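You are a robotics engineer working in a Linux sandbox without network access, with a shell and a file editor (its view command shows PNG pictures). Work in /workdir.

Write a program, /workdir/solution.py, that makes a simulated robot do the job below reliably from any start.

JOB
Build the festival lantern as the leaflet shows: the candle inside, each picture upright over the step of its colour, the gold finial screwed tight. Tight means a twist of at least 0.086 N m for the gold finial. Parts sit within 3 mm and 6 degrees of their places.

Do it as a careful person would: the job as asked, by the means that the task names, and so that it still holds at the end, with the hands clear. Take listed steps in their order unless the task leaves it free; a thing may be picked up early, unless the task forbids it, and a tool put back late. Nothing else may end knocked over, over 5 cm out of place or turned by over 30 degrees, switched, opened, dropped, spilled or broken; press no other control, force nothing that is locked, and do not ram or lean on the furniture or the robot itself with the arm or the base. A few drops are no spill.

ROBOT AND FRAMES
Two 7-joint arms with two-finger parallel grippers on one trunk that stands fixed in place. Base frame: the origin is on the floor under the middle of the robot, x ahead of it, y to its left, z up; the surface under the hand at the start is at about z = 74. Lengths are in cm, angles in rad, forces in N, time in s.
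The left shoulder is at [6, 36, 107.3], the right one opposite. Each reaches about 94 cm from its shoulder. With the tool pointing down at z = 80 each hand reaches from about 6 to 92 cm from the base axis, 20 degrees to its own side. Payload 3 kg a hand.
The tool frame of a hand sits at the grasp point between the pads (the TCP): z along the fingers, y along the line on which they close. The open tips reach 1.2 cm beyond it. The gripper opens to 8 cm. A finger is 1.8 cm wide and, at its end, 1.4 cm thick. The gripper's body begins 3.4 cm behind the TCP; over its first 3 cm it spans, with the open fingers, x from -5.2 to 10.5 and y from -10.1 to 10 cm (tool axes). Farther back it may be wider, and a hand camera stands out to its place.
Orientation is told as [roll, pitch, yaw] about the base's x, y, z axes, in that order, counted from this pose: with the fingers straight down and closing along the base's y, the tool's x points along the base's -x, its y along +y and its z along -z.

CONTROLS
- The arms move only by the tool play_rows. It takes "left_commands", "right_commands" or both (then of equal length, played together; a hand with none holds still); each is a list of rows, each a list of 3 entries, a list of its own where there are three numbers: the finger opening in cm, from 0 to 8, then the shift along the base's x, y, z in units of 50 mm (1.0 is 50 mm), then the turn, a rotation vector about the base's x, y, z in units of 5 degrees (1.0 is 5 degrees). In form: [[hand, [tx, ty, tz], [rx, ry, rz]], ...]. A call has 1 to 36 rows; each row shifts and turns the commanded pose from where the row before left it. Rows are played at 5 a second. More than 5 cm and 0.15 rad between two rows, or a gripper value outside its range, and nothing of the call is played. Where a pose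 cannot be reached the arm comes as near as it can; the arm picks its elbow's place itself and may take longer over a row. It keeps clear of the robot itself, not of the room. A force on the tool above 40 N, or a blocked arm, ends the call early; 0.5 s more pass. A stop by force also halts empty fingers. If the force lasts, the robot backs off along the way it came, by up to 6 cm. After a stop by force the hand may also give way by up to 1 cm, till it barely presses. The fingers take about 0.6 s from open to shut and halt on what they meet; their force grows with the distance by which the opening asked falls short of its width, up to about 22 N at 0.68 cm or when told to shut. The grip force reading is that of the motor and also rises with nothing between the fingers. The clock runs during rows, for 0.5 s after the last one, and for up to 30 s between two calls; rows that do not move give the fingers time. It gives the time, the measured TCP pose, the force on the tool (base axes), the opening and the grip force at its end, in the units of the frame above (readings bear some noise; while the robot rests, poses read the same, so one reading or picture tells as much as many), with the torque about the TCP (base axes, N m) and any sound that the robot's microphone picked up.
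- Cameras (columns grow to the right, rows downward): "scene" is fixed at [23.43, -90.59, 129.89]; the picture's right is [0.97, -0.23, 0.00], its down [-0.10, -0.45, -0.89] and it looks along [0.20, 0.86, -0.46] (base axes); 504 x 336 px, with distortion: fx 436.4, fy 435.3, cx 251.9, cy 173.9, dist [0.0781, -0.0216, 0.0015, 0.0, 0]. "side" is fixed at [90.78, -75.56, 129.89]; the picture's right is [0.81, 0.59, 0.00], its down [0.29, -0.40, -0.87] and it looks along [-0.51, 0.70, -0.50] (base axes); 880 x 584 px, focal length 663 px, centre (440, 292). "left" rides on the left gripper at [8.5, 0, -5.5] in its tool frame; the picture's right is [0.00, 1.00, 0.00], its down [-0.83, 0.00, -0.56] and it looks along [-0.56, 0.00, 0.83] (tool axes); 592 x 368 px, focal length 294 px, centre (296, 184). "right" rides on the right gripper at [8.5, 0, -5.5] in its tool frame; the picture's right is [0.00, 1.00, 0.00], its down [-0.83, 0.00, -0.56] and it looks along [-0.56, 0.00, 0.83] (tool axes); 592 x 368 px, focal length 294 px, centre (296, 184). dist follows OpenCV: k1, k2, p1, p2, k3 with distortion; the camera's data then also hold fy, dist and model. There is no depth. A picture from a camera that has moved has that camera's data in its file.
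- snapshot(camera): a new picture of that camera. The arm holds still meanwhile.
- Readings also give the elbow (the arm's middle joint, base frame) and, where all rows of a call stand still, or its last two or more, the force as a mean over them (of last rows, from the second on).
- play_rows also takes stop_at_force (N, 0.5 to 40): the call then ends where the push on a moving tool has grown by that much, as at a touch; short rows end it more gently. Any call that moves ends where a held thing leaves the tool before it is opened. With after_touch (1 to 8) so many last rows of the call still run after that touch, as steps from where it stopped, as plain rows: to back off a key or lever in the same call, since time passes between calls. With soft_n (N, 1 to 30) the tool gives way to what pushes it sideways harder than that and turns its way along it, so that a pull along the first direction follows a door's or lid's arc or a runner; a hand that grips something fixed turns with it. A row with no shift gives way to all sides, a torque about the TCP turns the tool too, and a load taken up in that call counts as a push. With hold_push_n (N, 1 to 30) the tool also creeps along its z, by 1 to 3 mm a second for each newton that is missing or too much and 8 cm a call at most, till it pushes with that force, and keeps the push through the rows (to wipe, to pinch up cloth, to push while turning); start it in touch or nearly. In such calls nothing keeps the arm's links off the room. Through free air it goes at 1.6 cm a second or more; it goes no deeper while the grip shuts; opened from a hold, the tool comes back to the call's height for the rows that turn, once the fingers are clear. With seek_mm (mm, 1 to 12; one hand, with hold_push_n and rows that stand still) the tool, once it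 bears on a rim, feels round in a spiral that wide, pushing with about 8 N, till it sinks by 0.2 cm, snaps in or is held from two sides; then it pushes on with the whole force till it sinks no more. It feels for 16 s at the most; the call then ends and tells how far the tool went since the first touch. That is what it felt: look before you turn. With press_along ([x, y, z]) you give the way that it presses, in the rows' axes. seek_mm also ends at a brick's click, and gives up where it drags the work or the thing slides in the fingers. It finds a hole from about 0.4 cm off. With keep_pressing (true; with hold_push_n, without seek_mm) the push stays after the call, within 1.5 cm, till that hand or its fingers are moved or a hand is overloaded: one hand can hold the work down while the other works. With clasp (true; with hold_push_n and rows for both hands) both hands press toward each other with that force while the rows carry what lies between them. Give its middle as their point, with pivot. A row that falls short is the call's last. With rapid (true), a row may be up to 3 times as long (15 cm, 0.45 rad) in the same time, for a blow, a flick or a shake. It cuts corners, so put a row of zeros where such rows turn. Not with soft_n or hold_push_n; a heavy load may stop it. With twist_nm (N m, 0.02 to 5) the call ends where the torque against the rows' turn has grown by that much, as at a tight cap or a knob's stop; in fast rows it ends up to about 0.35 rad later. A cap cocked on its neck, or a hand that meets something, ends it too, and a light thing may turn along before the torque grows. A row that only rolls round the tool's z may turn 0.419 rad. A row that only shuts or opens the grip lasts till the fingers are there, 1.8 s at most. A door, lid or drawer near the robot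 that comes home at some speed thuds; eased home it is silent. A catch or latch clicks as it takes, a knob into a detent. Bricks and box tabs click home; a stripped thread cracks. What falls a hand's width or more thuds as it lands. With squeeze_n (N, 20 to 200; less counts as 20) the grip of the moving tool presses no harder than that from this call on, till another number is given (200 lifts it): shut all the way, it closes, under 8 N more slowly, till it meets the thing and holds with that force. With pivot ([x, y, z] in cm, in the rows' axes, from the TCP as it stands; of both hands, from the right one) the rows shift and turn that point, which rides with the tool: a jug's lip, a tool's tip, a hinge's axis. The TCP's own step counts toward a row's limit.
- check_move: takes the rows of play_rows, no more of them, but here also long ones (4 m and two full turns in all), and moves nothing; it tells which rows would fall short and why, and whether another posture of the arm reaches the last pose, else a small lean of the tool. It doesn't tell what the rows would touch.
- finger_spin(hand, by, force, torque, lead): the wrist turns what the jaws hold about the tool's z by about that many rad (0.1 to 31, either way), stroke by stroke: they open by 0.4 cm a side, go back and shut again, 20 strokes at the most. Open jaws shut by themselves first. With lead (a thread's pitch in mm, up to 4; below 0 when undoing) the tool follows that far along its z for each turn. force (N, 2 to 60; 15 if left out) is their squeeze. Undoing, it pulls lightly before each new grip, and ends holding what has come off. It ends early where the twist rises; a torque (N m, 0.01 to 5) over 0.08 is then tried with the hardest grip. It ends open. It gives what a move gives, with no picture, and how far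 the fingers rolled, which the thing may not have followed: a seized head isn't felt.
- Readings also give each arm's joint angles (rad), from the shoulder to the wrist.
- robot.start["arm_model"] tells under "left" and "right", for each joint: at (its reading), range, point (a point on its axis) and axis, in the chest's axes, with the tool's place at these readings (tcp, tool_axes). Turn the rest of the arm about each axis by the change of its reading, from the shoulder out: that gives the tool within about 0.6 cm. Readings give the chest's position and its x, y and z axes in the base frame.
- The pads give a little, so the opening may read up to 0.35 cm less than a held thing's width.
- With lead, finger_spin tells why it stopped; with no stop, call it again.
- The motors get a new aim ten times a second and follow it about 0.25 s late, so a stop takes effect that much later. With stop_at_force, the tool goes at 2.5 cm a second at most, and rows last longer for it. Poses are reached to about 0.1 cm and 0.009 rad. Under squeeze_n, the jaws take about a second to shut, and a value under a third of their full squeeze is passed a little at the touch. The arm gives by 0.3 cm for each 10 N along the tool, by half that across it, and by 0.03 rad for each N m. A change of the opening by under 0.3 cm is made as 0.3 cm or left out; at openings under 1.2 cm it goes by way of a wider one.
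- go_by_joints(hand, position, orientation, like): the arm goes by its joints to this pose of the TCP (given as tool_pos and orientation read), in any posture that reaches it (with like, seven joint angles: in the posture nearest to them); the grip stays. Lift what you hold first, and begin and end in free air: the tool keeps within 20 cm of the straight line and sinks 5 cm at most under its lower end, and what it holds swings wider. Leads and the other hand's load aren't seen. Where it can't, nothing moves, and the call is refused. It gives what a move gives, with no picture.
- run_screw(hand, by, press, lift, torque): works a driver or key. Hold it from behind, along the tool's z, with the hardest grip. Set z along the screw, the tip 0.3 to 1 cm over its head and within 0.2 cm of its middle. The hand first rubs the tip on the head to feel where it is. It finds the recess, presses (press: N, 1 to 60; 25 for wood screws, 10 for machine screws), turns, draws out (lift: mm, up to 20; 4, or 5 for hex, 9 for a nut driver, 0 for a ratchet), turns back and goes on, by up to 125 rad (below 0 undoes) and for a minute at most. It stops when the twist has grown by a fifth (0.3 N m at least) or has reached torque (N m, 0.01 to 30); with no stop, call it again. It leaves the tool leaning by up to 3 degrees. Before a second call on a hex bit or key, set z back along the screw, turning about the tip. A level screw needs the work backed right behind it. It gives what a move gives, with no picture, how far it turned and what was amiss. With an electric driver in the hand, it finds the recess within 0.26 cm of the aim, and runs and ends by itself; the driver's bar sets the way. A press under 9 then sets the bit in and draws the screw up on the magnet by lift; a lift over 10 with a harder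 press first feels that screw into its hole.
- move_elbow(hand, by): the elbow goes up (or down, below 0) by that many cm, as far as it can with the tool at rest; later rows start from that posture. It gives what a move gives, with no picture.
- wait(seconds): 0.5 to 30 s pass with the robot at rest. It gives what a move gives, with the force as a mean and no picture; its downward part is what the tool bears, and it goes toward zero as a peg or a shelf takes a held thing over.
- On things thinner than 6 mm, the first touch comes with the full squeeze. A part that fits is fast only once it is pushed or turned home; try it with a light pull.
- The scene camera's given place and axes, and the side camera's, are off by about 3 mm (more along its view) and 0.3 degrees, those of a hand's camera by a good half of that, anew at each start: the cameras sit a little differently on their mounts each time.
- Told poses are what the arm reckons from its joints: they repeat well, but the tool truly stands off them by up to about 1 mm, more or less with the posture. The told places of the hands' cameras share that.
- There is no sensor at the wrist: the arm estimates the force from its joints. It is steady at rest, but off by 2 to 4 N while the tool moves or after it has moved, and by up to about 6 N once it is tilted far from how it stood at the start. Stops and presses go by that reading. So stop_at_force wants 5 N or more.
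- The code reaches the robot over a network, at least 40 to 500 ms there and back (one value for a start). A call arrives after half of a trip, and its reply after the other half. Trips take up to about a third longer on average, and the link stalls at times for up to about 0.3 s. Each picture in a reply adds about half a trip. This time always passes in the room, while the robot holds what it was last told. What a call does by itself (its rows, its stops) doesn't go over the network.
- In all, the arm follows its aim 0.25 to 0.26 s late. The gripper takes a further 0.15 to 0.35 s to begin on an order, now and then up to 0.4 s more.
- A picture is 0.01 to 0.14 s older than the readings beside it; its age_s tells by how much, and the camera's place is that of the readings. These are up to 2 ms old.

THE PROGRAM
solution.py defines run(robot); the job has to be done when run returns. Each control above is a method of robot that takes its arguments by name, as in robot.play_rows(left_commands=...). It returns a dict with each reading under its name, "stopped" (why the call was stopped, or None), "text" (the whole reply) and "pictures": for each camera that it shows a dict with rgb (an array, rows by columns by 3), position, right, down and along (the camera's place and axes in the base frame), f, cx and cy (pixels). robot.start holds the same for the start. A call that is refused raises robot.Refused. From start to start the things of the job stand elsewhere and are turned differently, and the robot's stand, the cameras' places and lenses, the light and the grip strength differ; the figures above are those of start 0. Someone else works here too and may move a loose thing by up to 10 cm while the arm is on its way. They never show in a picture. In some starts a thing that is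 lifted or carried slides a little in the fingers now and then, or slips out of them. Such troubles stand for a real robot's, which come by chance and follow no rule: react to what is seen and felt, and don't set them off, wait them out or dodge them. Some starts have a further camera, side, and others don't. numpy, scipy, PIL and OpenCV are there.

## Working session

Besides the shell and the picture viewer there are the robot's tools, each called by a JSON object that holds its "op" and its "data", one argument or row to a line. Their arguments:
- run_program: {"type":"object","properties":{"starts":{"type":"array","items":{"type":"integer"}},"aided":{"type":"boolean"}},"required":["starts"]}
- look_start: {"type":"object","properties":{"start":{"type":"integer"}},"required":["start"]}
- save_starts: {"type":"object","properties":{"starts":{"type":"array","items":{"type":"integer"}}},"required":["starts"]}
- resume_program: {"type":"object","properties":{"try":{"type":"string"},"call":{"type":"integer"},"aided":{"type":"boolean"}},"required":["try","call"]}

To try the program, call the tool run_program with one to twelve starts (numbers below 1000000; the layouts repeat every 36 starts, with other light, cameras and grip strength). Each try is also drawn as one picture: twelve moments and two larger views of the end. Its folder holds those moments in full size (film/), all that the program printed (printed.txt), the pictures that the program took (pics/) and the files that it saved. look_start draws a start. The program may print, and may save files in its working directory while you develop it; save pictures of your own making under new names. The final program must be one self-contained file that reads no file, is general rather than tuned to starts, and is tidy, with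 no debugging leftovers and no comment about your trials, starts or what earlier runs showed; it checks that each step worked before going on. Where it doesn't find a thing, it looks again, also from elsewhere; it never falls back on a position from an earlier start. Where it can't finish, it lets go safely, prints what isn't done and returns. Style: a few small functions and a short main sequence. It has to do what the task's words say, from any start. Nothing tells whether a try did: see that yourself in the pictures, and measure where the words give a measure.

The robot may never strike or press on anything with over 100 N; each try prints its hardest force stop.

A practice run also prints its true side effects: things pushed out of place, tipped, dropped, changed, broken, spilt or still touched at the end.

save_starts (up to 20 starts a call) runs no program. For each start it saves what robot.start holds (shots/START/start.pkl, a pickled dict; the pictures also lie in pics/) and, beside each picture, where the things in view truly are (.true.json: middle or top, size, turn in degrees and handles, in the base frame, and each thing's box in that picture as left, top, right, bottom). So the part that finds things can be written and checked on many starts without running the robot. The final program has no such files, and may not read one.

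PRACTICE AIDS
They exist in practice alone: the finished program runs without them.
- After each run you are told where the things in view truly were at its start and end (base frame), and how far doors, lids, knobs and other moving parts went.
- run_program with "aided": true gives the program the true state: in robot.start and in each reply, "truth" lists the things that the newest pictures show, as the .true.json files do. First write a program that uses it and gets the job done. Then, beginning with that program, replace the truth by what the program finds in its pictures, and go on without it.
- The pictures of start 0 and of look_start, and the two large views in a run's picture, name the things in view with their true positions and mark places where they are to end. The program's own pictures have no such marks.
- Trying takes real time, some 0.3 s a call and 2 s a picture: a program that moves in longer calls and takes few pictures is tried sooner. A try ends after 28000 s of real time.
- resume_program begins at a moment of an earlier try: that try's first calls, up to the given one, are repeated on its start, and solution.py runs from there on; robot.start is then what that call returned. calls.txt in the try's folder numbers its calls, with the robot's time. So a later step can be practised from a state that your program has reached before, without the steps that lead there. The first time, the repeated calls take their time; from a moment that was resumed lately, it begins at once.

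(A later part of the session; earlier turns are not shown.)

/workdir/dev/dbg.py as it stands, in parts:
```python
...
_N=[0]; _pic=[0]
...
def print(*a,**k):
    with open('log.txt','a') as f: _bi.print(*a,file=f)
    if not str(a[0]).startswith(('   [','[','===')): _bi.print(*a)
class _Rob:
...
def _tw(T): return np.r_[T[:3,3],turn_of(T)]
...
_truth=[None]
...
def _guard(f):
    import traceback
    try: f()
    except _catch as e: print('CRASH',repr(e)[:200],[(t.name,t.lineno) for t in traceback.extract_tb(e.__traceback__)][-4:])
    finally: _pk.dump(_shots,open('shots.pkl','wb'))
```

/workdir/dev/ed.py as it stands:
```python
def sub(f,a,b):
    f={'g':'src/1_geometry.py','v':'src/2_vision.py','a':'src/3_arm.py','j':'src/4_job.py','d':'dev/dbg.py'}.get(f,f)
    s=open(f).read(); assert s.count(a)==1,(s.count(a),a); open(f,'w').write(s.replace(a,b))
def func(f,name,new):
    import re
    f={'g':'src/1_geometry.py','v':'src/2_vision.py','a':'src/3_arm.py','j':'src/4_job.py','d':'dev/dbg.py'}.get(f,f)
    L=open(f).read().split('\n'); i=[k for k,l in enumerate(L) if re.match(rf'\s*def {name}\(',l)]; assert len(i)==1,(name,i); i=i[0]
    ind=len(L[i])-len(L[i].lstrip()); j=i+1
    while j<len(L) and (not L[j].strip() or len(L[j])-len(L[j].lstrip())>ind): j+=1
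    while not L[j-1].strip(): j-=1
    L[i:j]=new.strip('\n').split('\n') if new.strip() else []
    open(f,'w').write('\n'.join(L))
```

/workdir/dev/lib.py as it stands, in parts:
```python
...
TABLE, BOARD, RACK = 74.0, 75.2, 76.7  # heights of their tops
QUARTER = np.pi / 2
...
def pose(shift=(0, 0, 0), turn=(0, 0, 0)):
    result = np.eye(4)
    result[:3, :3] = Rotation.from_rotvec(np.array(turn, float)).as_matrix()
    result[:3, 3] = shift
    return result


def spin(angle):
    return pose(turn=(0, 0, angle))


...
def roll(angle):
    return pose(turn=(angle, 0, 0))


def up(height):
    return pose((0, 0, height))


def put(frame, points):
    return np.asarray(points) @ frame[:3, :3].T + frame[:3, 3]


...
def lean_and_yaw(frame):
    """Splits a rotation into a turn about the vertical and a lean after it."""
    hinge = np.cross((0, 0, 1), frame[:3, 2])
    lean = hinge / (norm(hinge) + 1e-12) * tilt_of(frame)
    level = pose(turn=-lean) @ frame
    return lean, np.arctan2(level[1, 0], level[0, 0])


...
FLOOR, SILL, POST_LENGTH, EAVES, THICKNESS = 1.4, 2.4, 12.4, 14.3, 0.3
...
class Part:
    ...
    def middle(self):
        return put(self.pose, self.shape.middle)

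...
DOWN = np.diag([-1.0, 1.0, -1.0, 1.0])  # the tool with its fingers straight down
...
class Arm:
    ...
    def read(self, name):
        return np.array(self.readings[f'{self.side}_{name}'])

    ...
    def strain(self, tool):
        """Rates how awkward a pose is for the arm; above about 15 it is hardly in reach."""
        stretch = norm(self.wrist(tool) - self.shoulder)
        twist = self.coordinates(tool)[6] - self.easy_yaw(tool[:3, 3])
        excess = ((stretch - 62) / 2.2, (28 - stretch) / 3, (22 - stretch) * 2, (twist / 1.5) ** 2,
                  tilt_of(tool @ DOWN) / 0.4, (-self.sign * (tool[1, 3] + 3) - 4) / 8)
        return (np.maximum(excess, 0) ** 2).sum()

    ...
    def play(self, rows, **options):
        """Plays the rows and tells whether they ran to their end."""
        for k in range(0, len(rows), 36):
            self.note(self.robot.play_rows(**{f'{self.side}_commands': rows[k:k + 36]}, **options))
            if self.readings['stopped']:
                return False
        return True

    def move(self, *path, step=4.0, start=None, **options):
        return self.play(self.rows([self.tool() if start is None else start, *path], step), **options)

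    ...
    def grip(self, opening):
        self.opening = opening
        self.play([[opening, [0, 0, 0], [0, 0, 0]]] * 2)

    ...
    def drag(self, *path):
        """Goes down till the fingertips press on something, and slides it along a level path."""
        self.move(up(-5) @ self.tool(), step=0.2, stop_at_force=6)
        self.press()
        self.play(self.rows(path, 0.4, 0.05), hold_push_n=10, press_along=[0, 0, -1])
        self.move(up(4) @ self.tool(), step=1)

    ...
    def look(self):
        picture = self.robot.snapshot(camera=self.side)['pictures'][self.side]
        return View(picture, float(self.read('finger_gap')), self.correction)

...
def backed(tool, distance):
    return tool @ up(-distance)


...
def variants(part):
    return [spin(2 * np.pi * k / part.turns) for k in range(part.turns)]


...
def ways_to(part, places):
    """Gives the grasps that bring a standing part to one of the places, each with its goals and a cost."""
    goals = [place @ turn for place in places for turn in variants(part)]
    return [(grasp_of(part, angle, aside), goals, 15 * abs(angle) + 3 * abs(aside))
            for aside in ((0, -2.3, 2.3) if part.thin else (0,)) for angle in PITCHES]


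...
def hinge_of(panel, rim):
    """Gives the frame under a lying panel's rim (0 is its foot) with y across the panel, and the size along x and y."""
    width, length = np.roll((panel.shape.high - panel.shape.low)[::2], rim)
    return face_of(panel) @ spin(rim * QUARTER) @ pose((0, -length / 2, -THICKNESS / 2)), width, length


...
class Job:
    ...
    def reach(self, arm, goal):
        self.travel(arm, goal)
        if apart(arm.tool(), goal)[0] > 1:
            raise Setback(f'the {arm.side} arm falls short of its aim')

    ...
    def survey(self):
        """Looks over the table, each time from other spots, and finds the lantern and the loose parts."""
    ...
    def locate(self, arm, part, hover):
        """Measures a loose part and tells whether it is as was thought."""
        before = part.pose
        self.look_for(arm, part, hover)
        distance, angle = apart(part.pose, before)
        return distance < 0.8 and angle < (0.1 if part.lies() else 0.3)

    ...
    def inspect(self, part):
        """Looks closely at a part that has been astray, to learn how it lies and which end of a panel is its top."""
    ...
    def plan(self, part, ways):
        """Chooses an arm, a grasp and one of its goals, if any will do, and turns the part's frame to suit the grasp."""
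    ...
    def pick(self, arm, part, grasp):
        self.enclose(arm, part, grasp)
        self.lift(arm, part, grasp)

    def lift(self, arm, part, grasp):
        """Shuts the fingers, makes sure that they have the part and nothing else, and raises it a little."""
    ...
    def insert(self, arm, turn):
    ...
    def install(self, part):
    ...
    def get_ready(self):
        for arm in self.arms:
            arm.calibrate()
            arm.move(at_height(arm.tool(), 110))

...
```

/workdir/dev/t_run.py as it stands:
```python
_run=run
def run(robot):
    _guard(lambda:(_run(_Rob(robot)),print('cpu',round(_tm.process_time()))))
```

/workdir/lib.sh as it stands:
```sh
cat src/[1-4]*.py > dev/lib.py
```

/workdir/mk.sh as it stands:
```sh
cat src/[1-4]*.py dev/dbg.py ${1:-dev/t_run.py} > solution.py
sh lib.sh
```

View /workdir/runs/049_start4/film.png

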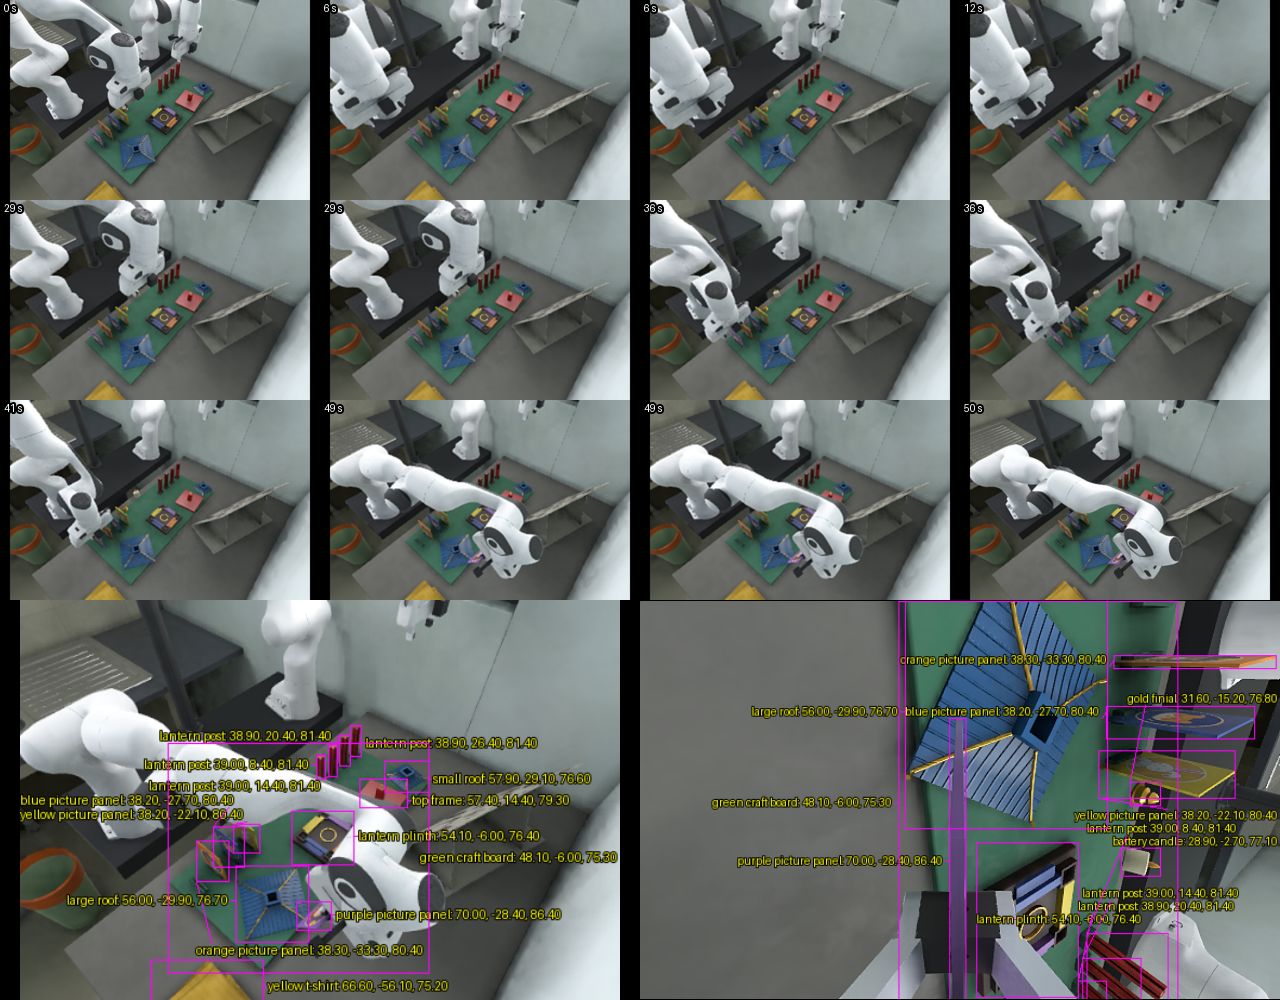

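```bash
cd /workdir && cat > dev/t_p.py <<'E'
def _tr(arm,panel,tag):
    arm.look(); th=_truth[0] or []; th=th.get('things',[]) if isinstance(th,dict) else th
    t=[t for t in th if panel.name.split()[0] in t['name'] and 'picture' in t['name']]
    print(f'=== [{_N[0]}] {tag}',[(x.get('centre'),x.get('tilt'),x.get('yaw')) for x in t],'tcp',arm.read('tool_pos').round(2),'f',arm.read('wrist_force'),'gap',arm.read('finger_gap'))
def _lay(job,arm,panel,xy,yaw,floor):
    foot=pose((*xy,floor+.4))@spin(yaw)@pose((0,-5.2,0))@roll(-.55)
    goal=min((foot@t@inv(arm.hold) for t in variants(panel)),key=arm.strain)
    job.reach(arm,goal); arm.load=None; arm.grip(3); arm.move(backed(arm.tool(),5),step=1); arm.move(up(5)@arm.tool())
    panel.pose=pose((*xy,floor+.15))@spin(yaw)@pose((0,-5.2,0))@roll(-QUARTER)
def _take(job,panel):
    arm,g,_=job.plan(panel,ways_to(panel,[panel.pose])); job.locate(arm,panel,backed(panel.pose@g,7)); job.pick(arm,panel,g); return arm
def _keys(arm,tool,keys,last,n=10):
    rows=[]
    for a,b in zip(keys,keys[1:]):
        for k in np.linspace(a,b,n+1)[1:]:
            t=tool(*k); arm.opening=k[3]*(k[3]>.9); rows+=arm.rows([last,t],.6); last=t
    arm.play(rows); return last
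def _scoop(job,arm,panel,out,lean,wall):
    rim=max(range(4),key=lambda r:(panel.pose@hinge_of(panel,r)[0])[:3,1]@out); h,w,L=hinge_of(panel,rim)
    H=pose((*(panel.pose@h)[:2,3],TABLE if wall else BOARD))@spin(lean_and_yaw(panel.pose@h)[1]); G=8 if wall else 5
    def tool(rise,lean,bite,gap,slide): return H@pose((0,-slide,0))@roll(rise)@pose((0,L,0))@roll(-rise-lean)@pose((0,-gap/2,1.2-bite))@spin(side)@DOWN
    side=0; side=min((0,np.pi),key=lambda s:arm.strain(tool(0,lean,0,G,0)@spin(s))); arm.opening=G; o=H[:3,1]
    t=tool(0,lean,0,G,-1.2); job.reach(arm,up(2)@t); arm.move(up(-2)@t,step=.2,stop_at_force=6); _tr(arm,panel,f'down lean {lean} wall {wall} rim {rim}')
    now=arm.look().tool; bite=(t-now)[2,3]/np.cos(lean); print('=== bite',round(bite,2))
    if wall:
        arm.move(pose(-9*o)@now,start=now,step=.4,stop_at_force=8); _tr(arm,panel,'pushed'); now=arm.look().tool
        H=pose((now-tool(0,lean,bite,G,0))[:3,3])@H; s=wall
        last=_keys(arm,tool,[(0,lean,bite,G,0),(0,lean,bite,G,s)],now,3); _tr(arm,panel,'pressed')
        last=_keys(arm,tool,[(0,lean,bite,G,s),(.1,lean+.03,bite,G,s),(.45,.2,bite,G,s)],last); lean=.4
    else:
        bite-=.08
        last=_keys(arm,tool,[(0,lean,bite,G,-1.2),(0,lean,bite,G,.3),(.45,lean,bite,G,1.6)],now); s=2.2
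    _tr(arm,panel,'0.45'); top=min(QUARTER-lean+.08,1.3)
    last=_keys(arm,tool,[(.45,.2 if wall else lean,bite,G,s if wall else 1.6),(.8,lean,bite,G,s),(top,lean,bite+.3,4,s)],last); _tr(arm,panel,'steep')
    last=_keys(arm,tool,[(top,lean,bite+.3,4,s),(top,lean,3,3,s)],last,8); _tr(arm,panel,'deep')
    last=_keys(arm,tool,[(top,lean,3,3,s),(top,lean,3,.3,s)],last,6)
    grasp=h@pose((0,L+1.2-3,THICKNESS/2))@roll(-QUARTER)@spin(side)@DOWN
    job.lift(arm,panel,grasp); _tr(arm,panel,'lifted'); print('=== OK',_tw(arm.hold@arm.grasp).round(2))
def run(robot):
    job=Job(_Rob(robot))
    def go():
        job.get_ready(); job.survey(); B=job.board.pose; job.install(job.parts[0]); out=-B[:3,0]
        panel=job.parts[5]; arm=_take(job,panel); spare=list(job.parts[6:9])
        for lean,wall,yaw,y in [(.5,0,0,-4),(.35,0,0,-4),(.2,0,0,-4),(.45,0,.5,-4),(.45,0,0,-4),(.045,.3,.2,-16),(.045,.45,0,-16)]:
          try:
            xy=put(B,(-25 if wall else -14.6,y,0))[:2]
            if arm.load: _lay(job,arm,panel,xy,np.arctan2(out[1],out[0])-QUARTER+yaw,TABLE if wall else BOARD)
            job.inspect(panel); c=put(inv(B),panel.middle()); print('=== lies at',c.round(1))
            if norm(panel.middle()[:2]-xy)>1 and (not wall or c[0]>-22.5):
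                arm.opening=0; t=pose((*(panel.middle()[:2]+(2.5,0)),max(panel.middle()[2],BOARD)+1.6))@DOWN; job.reach(arm,up(2)@t); arm.drag(t,pose((*(xy-panel.middle()[:2]),0))@t)
                panel.pose=pose((*(xy-panel.middle()[:2]),0))@panel.pose; job.inspect(panel); print('=== dragged to',put(inv(B),panel.middle()).round(1))
            _scoop(job,arm,panel,out,lean,wall)
          except Setback as e: print('=== setback',e)
    _guard(go)
E
sh mk.sh dev/t_p.py; T=dev/t_p.py OMP_NUM_THREADS=1 S=a timeout 500 python dev/simu.py 2 2>&1 | tail -5; tail -12 log.txt | cut -c1-200
```

```text
  File "all", line 1182, in viewpoint
  File "all", line 56, in put
    def snapshot(s,camera):
    
TypeError: 'NoneType' object is not subscriptable
119 post [ 0.06  0.   -0.16] [ 5. -1.  2.] [ 0.06  0.   -0.16] [ 5. -0.  2.]  | err [ 0.05  0.02 -0.06] yaw 0.1 tilt 0.5/1
315 top frame [ 0.13  0.01 -0.11] [1. 6. 3.] [ 0.12  0.01 -0.11] [1. 7. 2.]  | err [-0.01  0.01 -0.12] yaw -0.3 tilt 0.5/0
317 top frame [ 0.13  0.02 -0.11] [2. 7. 2.] [ 0.12  0.02 -0.1 ] [3. 8. 3.]  | err [ 0.02  0.   -0.11] yaw 0.3 tilt 0.6/0
28 candle [-0.11 -0.    0.12] [ -3. -17.  -0.] [-0.11 -0.    0.11] [ -2. -17.  -0.]  | err [ 0.05  0.26 -0.01] yaw -23.2 tilt 1.1/0
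146 purple panel [-0.04  0.02  0.09] [ 5. -2. -3.] [-0.04  0.02  0.09] [ 5. -2. -3.]  | err [0.11 0.07 0.  ] yaw -0.2 tilt 0.4/0
148 purple panel [-0.06 -0.01  0.19] [ -6. -12.   1.] [ 0.04 -0.    0.19] [ -1. -39.   0.]  | err [-0.08  0.06  0.16] yaw 0.4 tilt 2.3/3
190 orange panel [0.05 0.01 0.07] [  5. -12.  -1.] [-0.07  0.    0.11] [ 5. -0. -0.]  | err [0.1  0.07 0.01] yaw 0.1 tilt 0.5/0
148 [51.767 12.742 98.667] [0.003 0.011 0.019] [([51.7, 12.7, 95.2], 1)]
150 [51.78   8.66  98.309] [0.003 0.012 0.027] [([51.7, 8.6, 94.8], 1)]
152 [51.691  8.646 98.321] [0.003 0.012 0.028] [([51.6, 8.6, 94.8], 1)]
154 [51.7    8.655 98.309] [0.003 0.012 0.028] [([51.6, 8.6, 94.8], 1)]
159 [51.799  8.625 92.998] [0.002 0.012 0.027] [([52.0, 8.6, 82.8], 0)]
```

```bash
cd /workdir && python - <<'E'
import sys; sys.path.insert(0,'dev')
from ed import *
sub('dev/t_p.py',"            job.inspect(panel); c=","            if panel.pose is None: job.survey()\n            job.inspect(panel); c=")
E
sh mk.sh dev/t_p.py; T=dev/t_p.py OMP_NUM_THREADS=1 S=a timeout 550 python dev/simu.py 2 2>&1 | tail -15 | cut -c1-200; cat dev/simu.py | head -60
```

```text
Traceback (most recent call last):
  File "/workdir/dev/simu.py", line 76, in <module>
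    run(sim)
    ~~~^^^^^
  File "all", line 1786, in run
  File "all", line 1729, in _guard
  File "all", line 1780, in go
  File "all", line 1679, in g
  File "all", line 1191, in inspect
  File "all", line 1182, in viewpoint
  File "all", line 56, in put
    def snapshot(s,camera):
    
TypeError: 'NoneType' object is not subscriptable
# kinematic stand-in for the robot: catches code errors and shows plans. simu.py START [part_index x y yaw tilt]...
import sys,glob,json,pickle,os,time
import numpy as np
src=''.join(open(f).read() for f in sorted(glob.glob('src/[1-4]*.py')))+open('dev/dbg.py').read()+open(os.environ.get('T','dev/t_run.py')).read()
exec(compile(src,'all','exec'))
RGB=dict(red=(200,40,35),orange=(235,130,30),gold=(215,170,50),yellow=(235,220,50),blue=(40,90,190),purple=(130,60,190),cream=(235,235,195),brown=(45,40,38),green=(80,130,106),grey=(150,150,155),finger=(30,30,30))
class Sim:
    class Refused(Exception): pass
    def __init__(s,n):
        s.start=pickle.load(open(f'shots/{n}/start.pkl','rb')); s.r={k:v for k,v in s.start.items() if k not in('pictures','arm_model')}
        th={}
        for f in glob.glob(f'shots/{n}/pics/*.true.json'):
            d=json.load(open(f))
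            for t in d['things'] if isinstance(d,dict) else d:
                if 'centre' in t: th[t['name'],tuple(t['centre'])]=t
        th=list(th.values()); s.board,s.plinth,s.parts=make_kit(); s.all=[s.plinth]+s.parts
        for p in s.all:
            key={'top frame':'frame'}.get(p.name,p.name).replace(' panel',' picture'); t=[t for t in th if key in t['name']][0]; th.remove(t)
            p.pose=pose(t['centre'])@spin(np.radians(t['yaw']))@roll(np.radians(t['tilt']))@pose(-p.shape.middle)
        y=s.parts[8].pose@inv(SLOTS[0]); b=dict(centre=list(y[:3,3]),yaw=np.degrees(lean_and_yaw(y)[1])-90)
        s.board.pose=pose(b['centre'][:2]+[BOARD])@spin(np.radians(b['yaw']+90)); s.fixed=[s.board]
        s.T={h:Arm(s,h).tool() for h in('left','right')}; s.gap=dict(left=8,right=8); s.held=dict(left=None,right=None); s.drop=None
    def reply(s,**k):
        for h,T in s.T.items():
            s.r[h+'_tool_pos']=T[:3,3].tolist(); s.r[h+'_orientation']=Rotation.from_matrix((T@DOWN)[:3,:3]).as_euler('xyz').tolist(); s.r[h+'_finger_gap']=s.gap[h]
            a=_job.arms[h=='right']; s.r[h+'_elbow']=((a.shoulder+a.wrist(T))/2+(0,0,25)).tolist()
        return dict(s.r,**{'stopped':None,'text':'',**k})
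    def check_move(s,**k): return s.reply()
    def wait(s,**k): return s.reply()
    def go_by_joints(s,**k): return s.reply()
    def finger_spin(s,**k): s.parts[-1].pose=s.plinth.pose@s.parts[-1].seat; return s.reply(stopped='the twist rose')
    def play_rows(s,left_commands=None,right_commands=None,**k):
        for h,rows in(('left',left_commands),('right',right_commands)):
            for g,t,r in rows or []:
                assert norm(t)<=1 and norm(r)<=1.72,(t,r)
                T=s.T[h]; s.T[h]=T=pose(T[:3,3]+5*np.array(t),np.radians(5*np.array(r)))@pose((0,0,0),turn_of(T))
                if s.held[h]:
                    p,H=s.held[h]; p.pose=T@H
                    if g>s.gap[h]+.1: s.held[h]=None; s.gap[h]=g; s.rest(p)
                    elif s.drop and s.drop[0] is p and T[2,3]>p.grip+BOARD+3: p.pose=s.drop[1]; s.drop=None; s.held[h]=None; s.gap[h]=0
                else:
                    s.gap[h]=g
                    for p in s.parts if g==0 else []:
                        q=put(inv(p.pose)@T,np.mgrid[-.8:.9:.4,-3:3:.05,-.8:1.1:.3].reshape(3,-1).T); ins=np.any([(q@pl[:,:3].T+pl[:,3]).max(1)<0 for pl in p.shape.planes],axis=0)
                        y=put(inv(T)@p.pose,q[ins])[:,1]
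                        if len(y) and y.min()<.3 and y.max()>-.3 and np.ptp(y)<5.5: s.gap[h]=max(np.ptp(y),.3); s.held[h]=p,inv(T)@p.pose; break
        return s.reply()
    def rest(s,p):
        lean,yaw=lean_and_yaw(p.pose)
        if p.name=='post' and norm(lean)>2.5: p.pose=p.pose@p.ends[1]; lean,yaw=lean_and_yaw(p.pose)
        for q in s.parts:
            seat=s.plinth.pose@q.seat
            if q.name==p.name and apart(seat,p.pose)[0]<1.2: p.pose=min((up(p.thread)@seat@t for t in variants(p)),key=lambda f:apart(f,p.pose)[1]); return
        stance=spin(yaw) if norm(lean)<.7 else pose(turn=turn_of(p.pose))
        if p.middle()[2]<84: p.pose=pose(p.middle()*(1,1,0))@p.resting(stance,BOARD)
    def snapshot(s,camera):
        C=s.T[camera]@MOUNT; v,u=np.mgrid[:368,:592]; rays=np.stack([(u-295.5)/294,(v-183.5)/294,np.ones(u.shape)],-1).astype('f')
        depth=np.full(u.shape,1e9); im=np.full((368,592,3),170.)
        hand=Part('',Shape(finger_solids(s.gap[camera])),pose=s.T[camera])
        for p in s.all+s.fixed+[hand]:
```

```bash
cd /workdir && python - <<'E'
import sys; sys.path.insert(0,'dev')
from ed import *
sub('dev/t_p.py',"            job.inspect(panel); c=","            if panel.pose is None: break\n            job.inspect(panel); c=")
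s=open('dev/t_p.py').read()
open('dev/t_tmp.py','w').write(s+'''
def run(robot):
    job=Job(_Rob(robot)); job.get_ready(); job.survey(); panel=job.parts[5]
    for lean,wall in((.5,0),(.045,.3)):
        panel.pose=pose((47.5,-4,BOARD+.15))@spin(QUARTER)@pose((0,-5.2,0))@roll(-QUARTER)
        try: _scoop(job,job.arms[1],panel,-job.board.pose[:3,0],lean,wall)
        except Setback as e: print(e)
''')
E
sed -n 60,90p dev/simu.py; T=dev/t_tmp.py OMP_NUM_THREADS=1 S=a timeout 550 python dev/simu.py 2 2>&1 | tail -15 | cut -c1-200; sh mk.sh dev/t_p.py
```

```text
        for p in s.all+s.fixed+[hand]:
            F=inv(C)@p.pose
            for (col,c),pl in zip(p.shape.solids,p.shape.planes):
                q=put(F,c); px=q[:,:2]/np.maximum(q[:,2:],.1)*294+(295.5,183.5); (a,b),(e,f)=np.int32(px.min(0).clip(0,600)),np.int32(px.max(0).clip(0,600))+2
                R=rays[b:f,a:e]
                if not R.size or q[:,2].max()<0: continue
                n=pl[:,:3]@F[:3,:3].T; rate=R@n.T+1e-9; t=-(pl[:,3]-n@F[:3,3])/rate
                en=np.where(rate<0,t,-1e9); k=en.argmax(2); en=en.max(2); hit=(en<np.where(rate>0,t,1e9).min(2))&(en>0)&(en<depth[b:f,a:e])
                depth[b:f,a:e][hit]=en[hit]; im[b:f,a:e][hit]=(np.array(RGB[col])*(.72+.28*(n@C[:3,:3].T@(.35,.5,.8)))[:,None])[k[hit]]
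        th=[dict(name={'top frame':'frame'}.get(p.name,p.name).replace(' panel',' picture'),centre=p.middle(),yaw=np.degrees(lean_and_yaw(p.pose)[1]),tilt=round(np.degrees(tilt_of(p.pose)))) for p in s.all]
        return s.reply(truth=th,pictures={camera:dict(rgb=np.uint8(cv2.GaussianBlur(im,(0,0),.6)),position=C[:3,3],right=C[:3,0],down=C[:3,1],along=C[:3,2],f=294,cx=296,cy=184)})
if __name__=='__main__':
    sim=Sim(int(sys.argv[1])); Arm.calibrate=lambda a:None; TRIES=3; _catch=KeyboardInterrupt
    if len(sys.argv)>2:
        i,x,y,yaw,tilt=map(float,sys.argv[2:7]); p=sim.parts[int(i)]; sim.drop=p,pose((x,y,0))@p.resting(spin(yaw)@roll(tilt),BOARD)
    d=f'runs/sim{os.environ.get("S","")}'; os.system(f'rm -rf {d}; mkdir -p {d}'); os.chdir(d)
    run(sim)
    print('off seat:',[(p.name,round(e,2)) for p in sim.parts if (e:=min(norm(put(sim.plinth.pose@q.seat,q.shape.middle)-p.middle()) for q in sim.parts if q.name==p.name))>.1])
the fingers missed the purple panel
the fingers missed the purple panel
off seat: [('candle', np.float64(18.57)), ('post', np.float64(33.74)), ('post', np.float64(27.84)), ('post', np.float64(21.99)), ('post', np.float64(16.26)), ('purple panel', np.float64(27.79)), ('ora
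```

{"op": "run_program", "data": {
  "starts": [2,8],
  "aided": true
}}

```text
start 2: the program ran to its end; ended at 437 s after 233 calls; force stops 5, the hardest at 133 N; side effects: none; picture: runs/050_start2/film.png
truly, at the start (base frame, cm): lantern plinth middle [64.8, -4.6, 76.4], turned 107.0 degrees; battery candle middle [46.9, 0.1, 77.8], turned -51.0 degrees; lantern post middle [52.6, 31.9, 81.4], turned -89.0 degrees; lantern post middle [52.7, 25.9, 81.4], turned -89.0 degrees; lantern post middle [52.8, 19.9, 81.4], turned -89.0 degrees; lantern post middle [52.9, 13.9, 81.4], turned -89.0 degrees; yellow picture panel middle [52.3, -16.6, 80.4], turned 1.0 degrees; blue picture panel middle [52.4, -22.2, 80.4], turned 1.0 degrees; orange picture panel middle [52.5, -27.8, 80.4], turned 1.0 degrees; purple picture panel middle [52.5, -33.4, 80.4], turned 1.0 degrees; top frame middle [66.8, 15.5, 79.3], turned -179.0 degrees; large roof middle [72.8, -30.7, 76.7], turned -108.0 degrees; small roof middle [73.1, 37.6, 76.5], turned 33.0 degrees; gold finial middle [43.9, -28.7, 76.2], turned 138.0 degrees; green craft board middle [62.1, -0.4, 75.3], turned -89.0 degrees; lantern leaflet middle [97.5, 22.4, 87.3], turned -78.0 degrees
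truly, at the end (base frame, cm): lantern plinth middle [64.8, -4.9, 76.4], turned 107.0 degrees; battery candle middle [64.8, -4.9, 79.3], turned -69.0 degrees; lantern post middle [52.5, 31.6, 81.4], turned -89.0 degrees; lantern post middle [52.6, 25.5, 81.4], turned -89.0 degrees; lantern post middle [52.7, 19.6, 81.4], turned -89.0 degrees; lantern post middle [52.7, 13.5, 81.4], turned -89.0 degrees; yellow picture panel middle [54.8, -16.5, 80.4], turned 1.0 degrees; blue picture panel middle [52.4, -22.6, 80.4], turned 1.0 degrees; orange picture panel middle [52.5, -28.1, 80.4], turned 1.0 degrees; purple picture panel middle [50.8, -8.0, 75.3], turned 90.0 degrees; top frame middle [66.6, 15.2, 79.3], turned -179.0 degrees; large roof middle [72.8, -31.0, 76.7], turned -108.0 degrees; small roof middle [72.9, 37.3, 76.5], turned 33.0 degrees; gold finial middle [44.0, -28.8, 76.2], turned 135.0 degrees; green craft board middle [62.0, -0.8, 75.3], turned -89.0 degrees

start 8: the program ran to its end; ended at 490 s after 218 calls; force stops 4, the hardest at 47 N; side effects: la cub on the floor; picture: runs/050_start8/film.png
truly, at the start (base frame, cm): lantern plinth middle [69.7, -4.2, 76.4], turned 70.0 degrees; battery candle middle [44.8, -1.4, 77.8], turned 93.0 degrees; lantern post middle [53.7, 29.7, 81.4], turned -92.0 degrees; lantern post middle [53.5, 23.7, 81.4], turned -92.0 degrees; lantern post middle [53.3, 17.7, 81.4], turned -92.0 degrees; lantern post middle [53.1, 11.7, 81.4], turned -92.0 degrees; yellow picture panel middle [51.2, -18.8, 80.4], turned -2.0 degrees; blue picture panel middle [51.0, -24.4, 80.4], turned -2.0 degrees; orange picture panel middle [50.9, -30.0, 80.4], turned -2.0 degrees; purple picture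 panel middle [50.7, -35.6, 80.4], turned -2.0 degrees; top frame middle [70.7, 14.5, 79.3], turned -92.0 degrees; large roof middle [71.8, -29.3, 76.7], turned 71.0 degrees; small roof middle [62.5, 30.4, 76.6], turned -118.0 degrees; gold finial middle [47.4, 5.4, 76.8], turned 84.0 degrees; green craft board middle [61.7, -3.1, 75.3], turned -92.0 degrees; lantern leaflet middle [93.4, 24.9, 87.3], turned -88.0 degrees
truly, at the end (base frame, cm): lantern plinth middle [69.7, -4.4, 76.4], turned 70.0 degrees; battery candle middle [69.7, -4.4, 79.3], turned 94.0 degrees; lantern post middle [53.6, 29.4, 81.4], turned -92.0 degrees; lantern post middle [53.4, 23.4, 81.4], turned -92.0 degrees; lantern post middle [53.3, 17.4, 81.4], turned -92.0 degrees; lantern post middle [53.1, 11.4, 81.4], turned -92.0 degrees; yellow picture panel middle [48.2, -22.1, 81.1], turned -5.0 degrees; blue picture panel middle [51.1, -25.1, 80.4], turned -2.0 degrees; orange picture panel middle [50.9, -30.2, 80.4], turned -2.0 degrees; purple picture panel middle [62.3, -47.5, 0.1], turned 77.0 degrees; top frame middle [70.7, 14.3, 79.3], turned -92.0 degrees; large roof middle [71.9, -29.5, 76.7], turned 71.0 degrees; small roof middle [62.4, 30.2, 76.6], turned -117.0 degrees; gold finial middle [47.4, 5.1, 76.8], turned 85.0 degrees; green craft board middle [61.7, -3.3, 75.3], turned -92.0 degrees
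```

```bash
cd /workdir && for s in 2 8; do echo "## $s"; grep "^===\|STOP\|short" runs/050_start$s/log.txt | grep -v "changed by as much" | sed 's/  */ /g' | cut -c1-200; done
```

```text
## 2
=== checkpoint 14 survey
=== checkpoint 36 candle
=== lies at [-15.3 -4. -0. ]
=== [64] down lean 0.5 wall 0 rim 0 [([46.9, -4.6, 75.3], 90, 91.0)] tcp [42.17 -4.64 75.42] f [ 0.3 -0.8 -0.5] gap 5.0
=== bite 2.16
 [66] STOP stopped in row 15 (right hand): the force on the tool passed its limit at 46 N (the readin [([2.4, -1.3, -1.3], [43.46, -4.54, 75.63])] None
=== [67] 0.45 [([46.9, -4.6, 75.3], 90, 91.0)] tcp [43.46 -4.54 75.63] f [ 2.4 -1.3 -1.3] gap 6.62
 [68] STOP stopped in row 7 (right hand): the force on the tool passed its limit at 47 N (the reading [([1.7, 0.1, -1.6], [43.56, -4.5, 76.16])] None
=== [69] steep [([46.9, -4.6, 75.3], 90, 91.0)] tcp [43.56 -4.5 76.16] f [ 1.7 0.1 -1.6] gap 6.62
=== [71] deep [([46.6, -4.6, 75.8], 109, 91.0)] tcp [42.47 -4.54 75.63] f [-20.4 -7.2 11.8] gap 3.4
=== setback the fingers missed the purple panel
=== lies at [-15.7 -3.8 0.3]
=== dragged to [-14.6 -3.9 0.1]
=== [97] down lean 0.35 wall 0 rim 0 [([47.6, -4.4, 75.3], 90, 91.0)] tcp [43.22 -4.38 75.78] f [ 0.3 -0.2 0.3] gap 5.04
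=== bite 1.38
 [99] STOP stopped in row 14 (right hand): the force on the tool passed its limit at 50 N (the readin [([0.0, -0.6, -0.2], [43.79, -4.35, 75.87])] None
=== [100] 0.45 [([47.4, -4.4, 75.3], 90, 91.0)] tcp [43.79 -4.35 75.87] f [ 0. -0.6 -0.2] gap 6.68
=== [102] steep [([48.4, -4.4, 75.3], 90, 91.0)] tcp [50.69 -4.24 80.9 ] f [-0.5 -0.4 -2.1] gap 4.0
=== [104] deep [([48.4, -4.4, 75.3], 90, 91.0)] tcp [50.72 -4.23 79.38] f [-0.1 -1. 0.1] gap 3.1
=== setback the fingers missed the purple panel
=== lies at [-13.9 -3.8 0.3]
=== [115] down lean 0.2 wall 0 rim 0 [([48.4, -4.4, 75.3], 90, 91.0)] tcp [44.12 -4.3 76.23] f [ 0.1 -0.3 0.4] gap 4.98
=== bite 0.56
=== [118] 0.45 [([49.1, -4.4, 75.3], 90, 91.0)] tcp [48.05 -4.34 80.81] f [-1.2 -0.9 -1.2] gap 4.98
=== [120] steep [([49.1, -4.4, 75.3], 90, 91.0)] tcp [54.91 -4.34 85.97] f [-1.2 0.3 -1.4] gap 4.08
=== [122] deep [([49.1, -4.4, 75.3], 90, 91.0)] tcp [54.85 -4.3 83.79] f [ 0.1 -0.8 0.5] gap 2.98
=== setback the fingers missed the purple panel
=== lies at [-13.2 -3.9 -0.1]
=== dragged to [-14.3 -3.8 0.2]
=== [146] down lean 0.45 wall 0 rim 0 [([48.0, -4.4, 75.3], 90, 91.0)] tcp [43.29 -4.26 76.22] f [ 0.7 -0.7 0.2] gap 5.0
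=== bite 1.13
=== [149] 0.45 [([49.3, -4.4, 75.3], 90, 90.0)] tcp [47.6 -4.31 80.87] f [ 0.1 -1.3 -1.4] gap 5.0
=== [151] steep [([49.3, -4.4, 75.3], 90, 90.0)] tcp [53.56 -4.26 85.56] f [-0.3 -0.4 -0.1] gap 3.88
=== [153] deep [([49.3, -4.4, 75.3], 90, 90.0)] tcp [53.78 -4.23 83.96] f [-0.1 -1.5 0.1] gap 2.98
=== setback the fingers missed the purple panel
=== lies at [-13. -3.8 0.1]
=== dragged to [-14.3 -4. 0.3]
=== [178] down lean 0.45 wall 0 rim 0 [([48.0, -4.6, 75.3], 90, 90.0)] tcp [43.31 -4.43 76.23] f [ 0.1 -1.3 -1.1] gap 4.96
=== bite 1.13
=== [181] 0.45 [([49.4, -4.5, 75.3], 90, 90.0)] tcp [47.65 -4.39 80.84] f [ 0.3 -1.7 -1.6] gap 4.96
=== [183] steep [([49.4, -4.5, 75.3], 90, 90.0)] tcp [53.57 -4.37 85.6 ] f [-0.5 -0.7 -1.1] gap 4.08
=== [185] deep [([49.4, -4.5, 75.3], 90, 90.0)] tcp [53.83 -4.42 83.95] f [ 0.4 -1.6 -0.1] gap 2.96
=== setback the fingers missed the purple panel
=== lies at [-12.9 -3.9 0.1]
 [201] STOP stopped in row 19 (right hand): the force on the tool passed its limit at 41 N (the readin [([-2.4, 4.2, 1.6], [47.19, -7.72, 76.85])] None
=== dragged to [-17.6 -7.4 0. ]
=== [210] down lean 0.045 wall 0.3 rim 0 [([44.6, -8.2, 75.3], 90, 91.0)] tcp [42.08 -7.98 76.54] f [ 0.7 -0.1 0.7] gap 7.96
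=== bite -1.27
=== [213] pushed [([50.4, -8.0, 75.3], 90, 91.0)] tcp [48.98 -7.94 76.53] f [-0.2 -0.8 -0.2] gap 7.98
=== [216] pressed [([50.4, -8.0, 75.3], 90, 91.0)] tcp [49.01 -7.93 76.53] f [-7.1 -0.5 1.4] gap 8.0
=== [218] 0.45 [([50.8, -8.0, 75.3], 90, 90.0)] tcp [49.94 -7.96 81.68] f [-0.2 -1.2 -0.7] gap 7.96
=== [220] steep [([50.8, -8.0, 75.3], 90, 90.0)] tcp [53.62 -7.96 86.68] f [ 0.4 -0.8 -0.6] gap 3.96
=== [222] deep [([50.8, -8.0, 75.3], 90, 90.0)] tcp [54.72 -7.97 82.81] f [ 1.3 -1.6 -0.1] gap 2.96
=== setback the fingers missed the purple panel
=== lies at [-11.5 -7.6 0.4]
 [233] STOP stopped in row 2 (right hand): the force on the tool passed its limit at 133 N (the readin [([-0.3, -0.3, 2.9], [53.35, -8.12, 82.14])] None
=== setback the right arm was stopped on its way
## 8
=== checkpoint 14 survey
=== checkpoint 36 candle
 [52] cross right short 0.09 0.01 elbow 6.1 [ 23.1 -29.3 134.31] at [47.7 -6.6 82.9] lean 31 yaw 88 strain 1.9
=== lies at [-15.2 -4.1 0.4]
=== [66] down lean 0.5 wall 0 rim 0 [([46.3, -6.7, 75.3], 90, 88.0)] tcp [41.64 -6.58 75.45] f [ 0.1 -1.3 0.5] gap 5.01
=== bite 2.13
 [68] STOP stopped in row 16 (right hand): the force on the tool passed its limit at 42 N (the readin [([-0.6, -0.4, 0.1], [43.35, -6.69, 76.12])] None
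=== [69] 0.45 [([46.3, -6.7, 75.3], 90, 88.0)] tcp [43.35 -6.69 76.12] f [-0.6 -0.4 0.1] gap 6.58
=== [71] steep [([48.3, -6.6, 75.3], 90, 89.0)] tcp [48.86 -6.79 80.56] f [-1.4 -1.4 -0.5] gap 4.1
=== [73] deep [([48.3, -6.6, 75.3], 90, 89.0)] tcp [48.62 -6.79 79.78] f [0. 0.1 1.6] gap 3.0
=== setback the fingers missed the purple panel
=== lies at [-13.4 -3.8 0.3]
=== dragged to [-14.1 -4.2 0.3]
=== [98] down lean 0.35 wall 0 rim 0 [([47.4, -6.7, 75.3], 90, 89.0)] tcp [43.02 -6.8 75.76] f [ 0.1 -0.4 0.4] gap 5.04
=== bite 1.4
 [100] STOP stopped in row 15 (right hand): the force on the tool passed its limit at 47 N (the readin [([-0.2, -0.7, 0.6], [43.77, -6.77, 75.74])] None
=== [101] 0.45 [([47.3, -6.7, 75.3], 90, 89.0)] tcp [43.77 -6.77 75.74] f [-0.2 -0.7 0.6] gap 6.55
=== [103] steep [([48.3, -6.6, 75.3], 90, 89.0)] tcp [50.53 -6.88 80.86] f [-0.5 -0.9 -0.1] gap 4.12
=== [105] deep [([48.3, -6.6, 75.3], 90, 89.0)] tcp [50.6 -6.84 79.38] f [-0.8 -0.2 1.2] gap 3.09
=== setback the fingers missed the purple panel
=== lies at [-13.4 -3.7 0.3]
=== dragged to [-14. -4.1 0.3]
=== [129] down lean 0.2 wall 0 rim 0 [([47.5, -6.7, 75.3], 90, 89.0)] tcp [43.31 -6.69 76.16] f [-0.1 -0.1 1.8] gap 4.97
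=== bite 0.61
=== [132] 0.45 [([48.5, -6.8, 75.3], 90, 89.0)] tcp [47.38 -6.74 80.82] f [-0.6 0.9 1. ] gap 4.97
=== [134] steep [([48.5, -6.8, 75.3], 90, 89.0)] tcp [54.16 -6.83 85.96] f [ 0. -0.9 -0.6] gap 3.96
=== [136] deep [([48.5, -6.8, 75.3], 90, 89.0)] tcp [54.14 -6.83 83.72] f [ 0.4 -0.9 1.4] gap 2.96
=== setback the fingers missed the purple panel
=== lies at [-13.3 -3.9 0.3]
=== dragged to [-14.1 -4.1 0.4]
=== [161] down lean 0.45 wall 0 rim 0 [([47.5, -6.7, 75.3], 90, 89.0)] tcp [42.86 -6.73 75.48] f [-0.2 -0.8 1.4] gap 5.02
=== bite 1.99
 [163] STOP stopped in row 14 (right hand): the force on the tool passed its limit at 47 N (the readin [([0.0, -0.1, 1.0], [43.45, -6.69, 75.56])] None
=== [164] 0.45 [([47.4, -6.7, 75.3], 90, 89.0)] tcp [43.45 -6.69 75.56] f [ 0. -0.1 1. ] gap 6.34
 [165] STOP stopped in row 7 (right hand): the force on the tool passed its limit at 46 N (the reading [([0.1, -0.6, -0.2], [43.66, -6.7, 76.03])] None
=== [166] steep [([47.3, -6.7, 75.3], 90, 89.0)] tcp [43.66 -6.7 76.03] f [ 0.1 -0.6 -0.2] gap 6.59
=== [168] deep [([46.7, -6.7, 75.3], 90, 89.0)] tcp [42.83 -6.7 75.69] f [-17.9 -9. 18.7] gap 4.06
=== setback the fingers missed the purple panel
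=== lies at [-15.6 -4. 0.4]
=== [179] down lean 0.45 wall 0 rim 0 [([46.1, -6.8, 75.8], 106, 89.0)] tcp [41.24 -6.59 75.35] f [-0.8 0.2 1.4] gap 4.99
=== bite 2.11
=== [182] 0.45 [([48.2, -6.6, 75.3], 90, 90.0)] tcp [46.08 -6.64 79.93] f [-0.5 -0.7 -1.5] gap 5.01
=== [184] steep [([48.2, -6.6, 75.3], 90, 90.0)] tcp [52.09 -6.61 84.73] f [-0.7 -0.6 0.4] gap 4.0
=== [186] deep [([48.2, -6.6, 75.3], 90, 90.0)] tcp [51.93 -6.57 83.91] f [ 1.3 -0.3 0.3] gap 3.11
=== setback the fingers missed the purple panel
=== lies at [-13.3 -4. 0.4]
=== setback the purple panel is not where it was
=== checkpoint 218 survey
```

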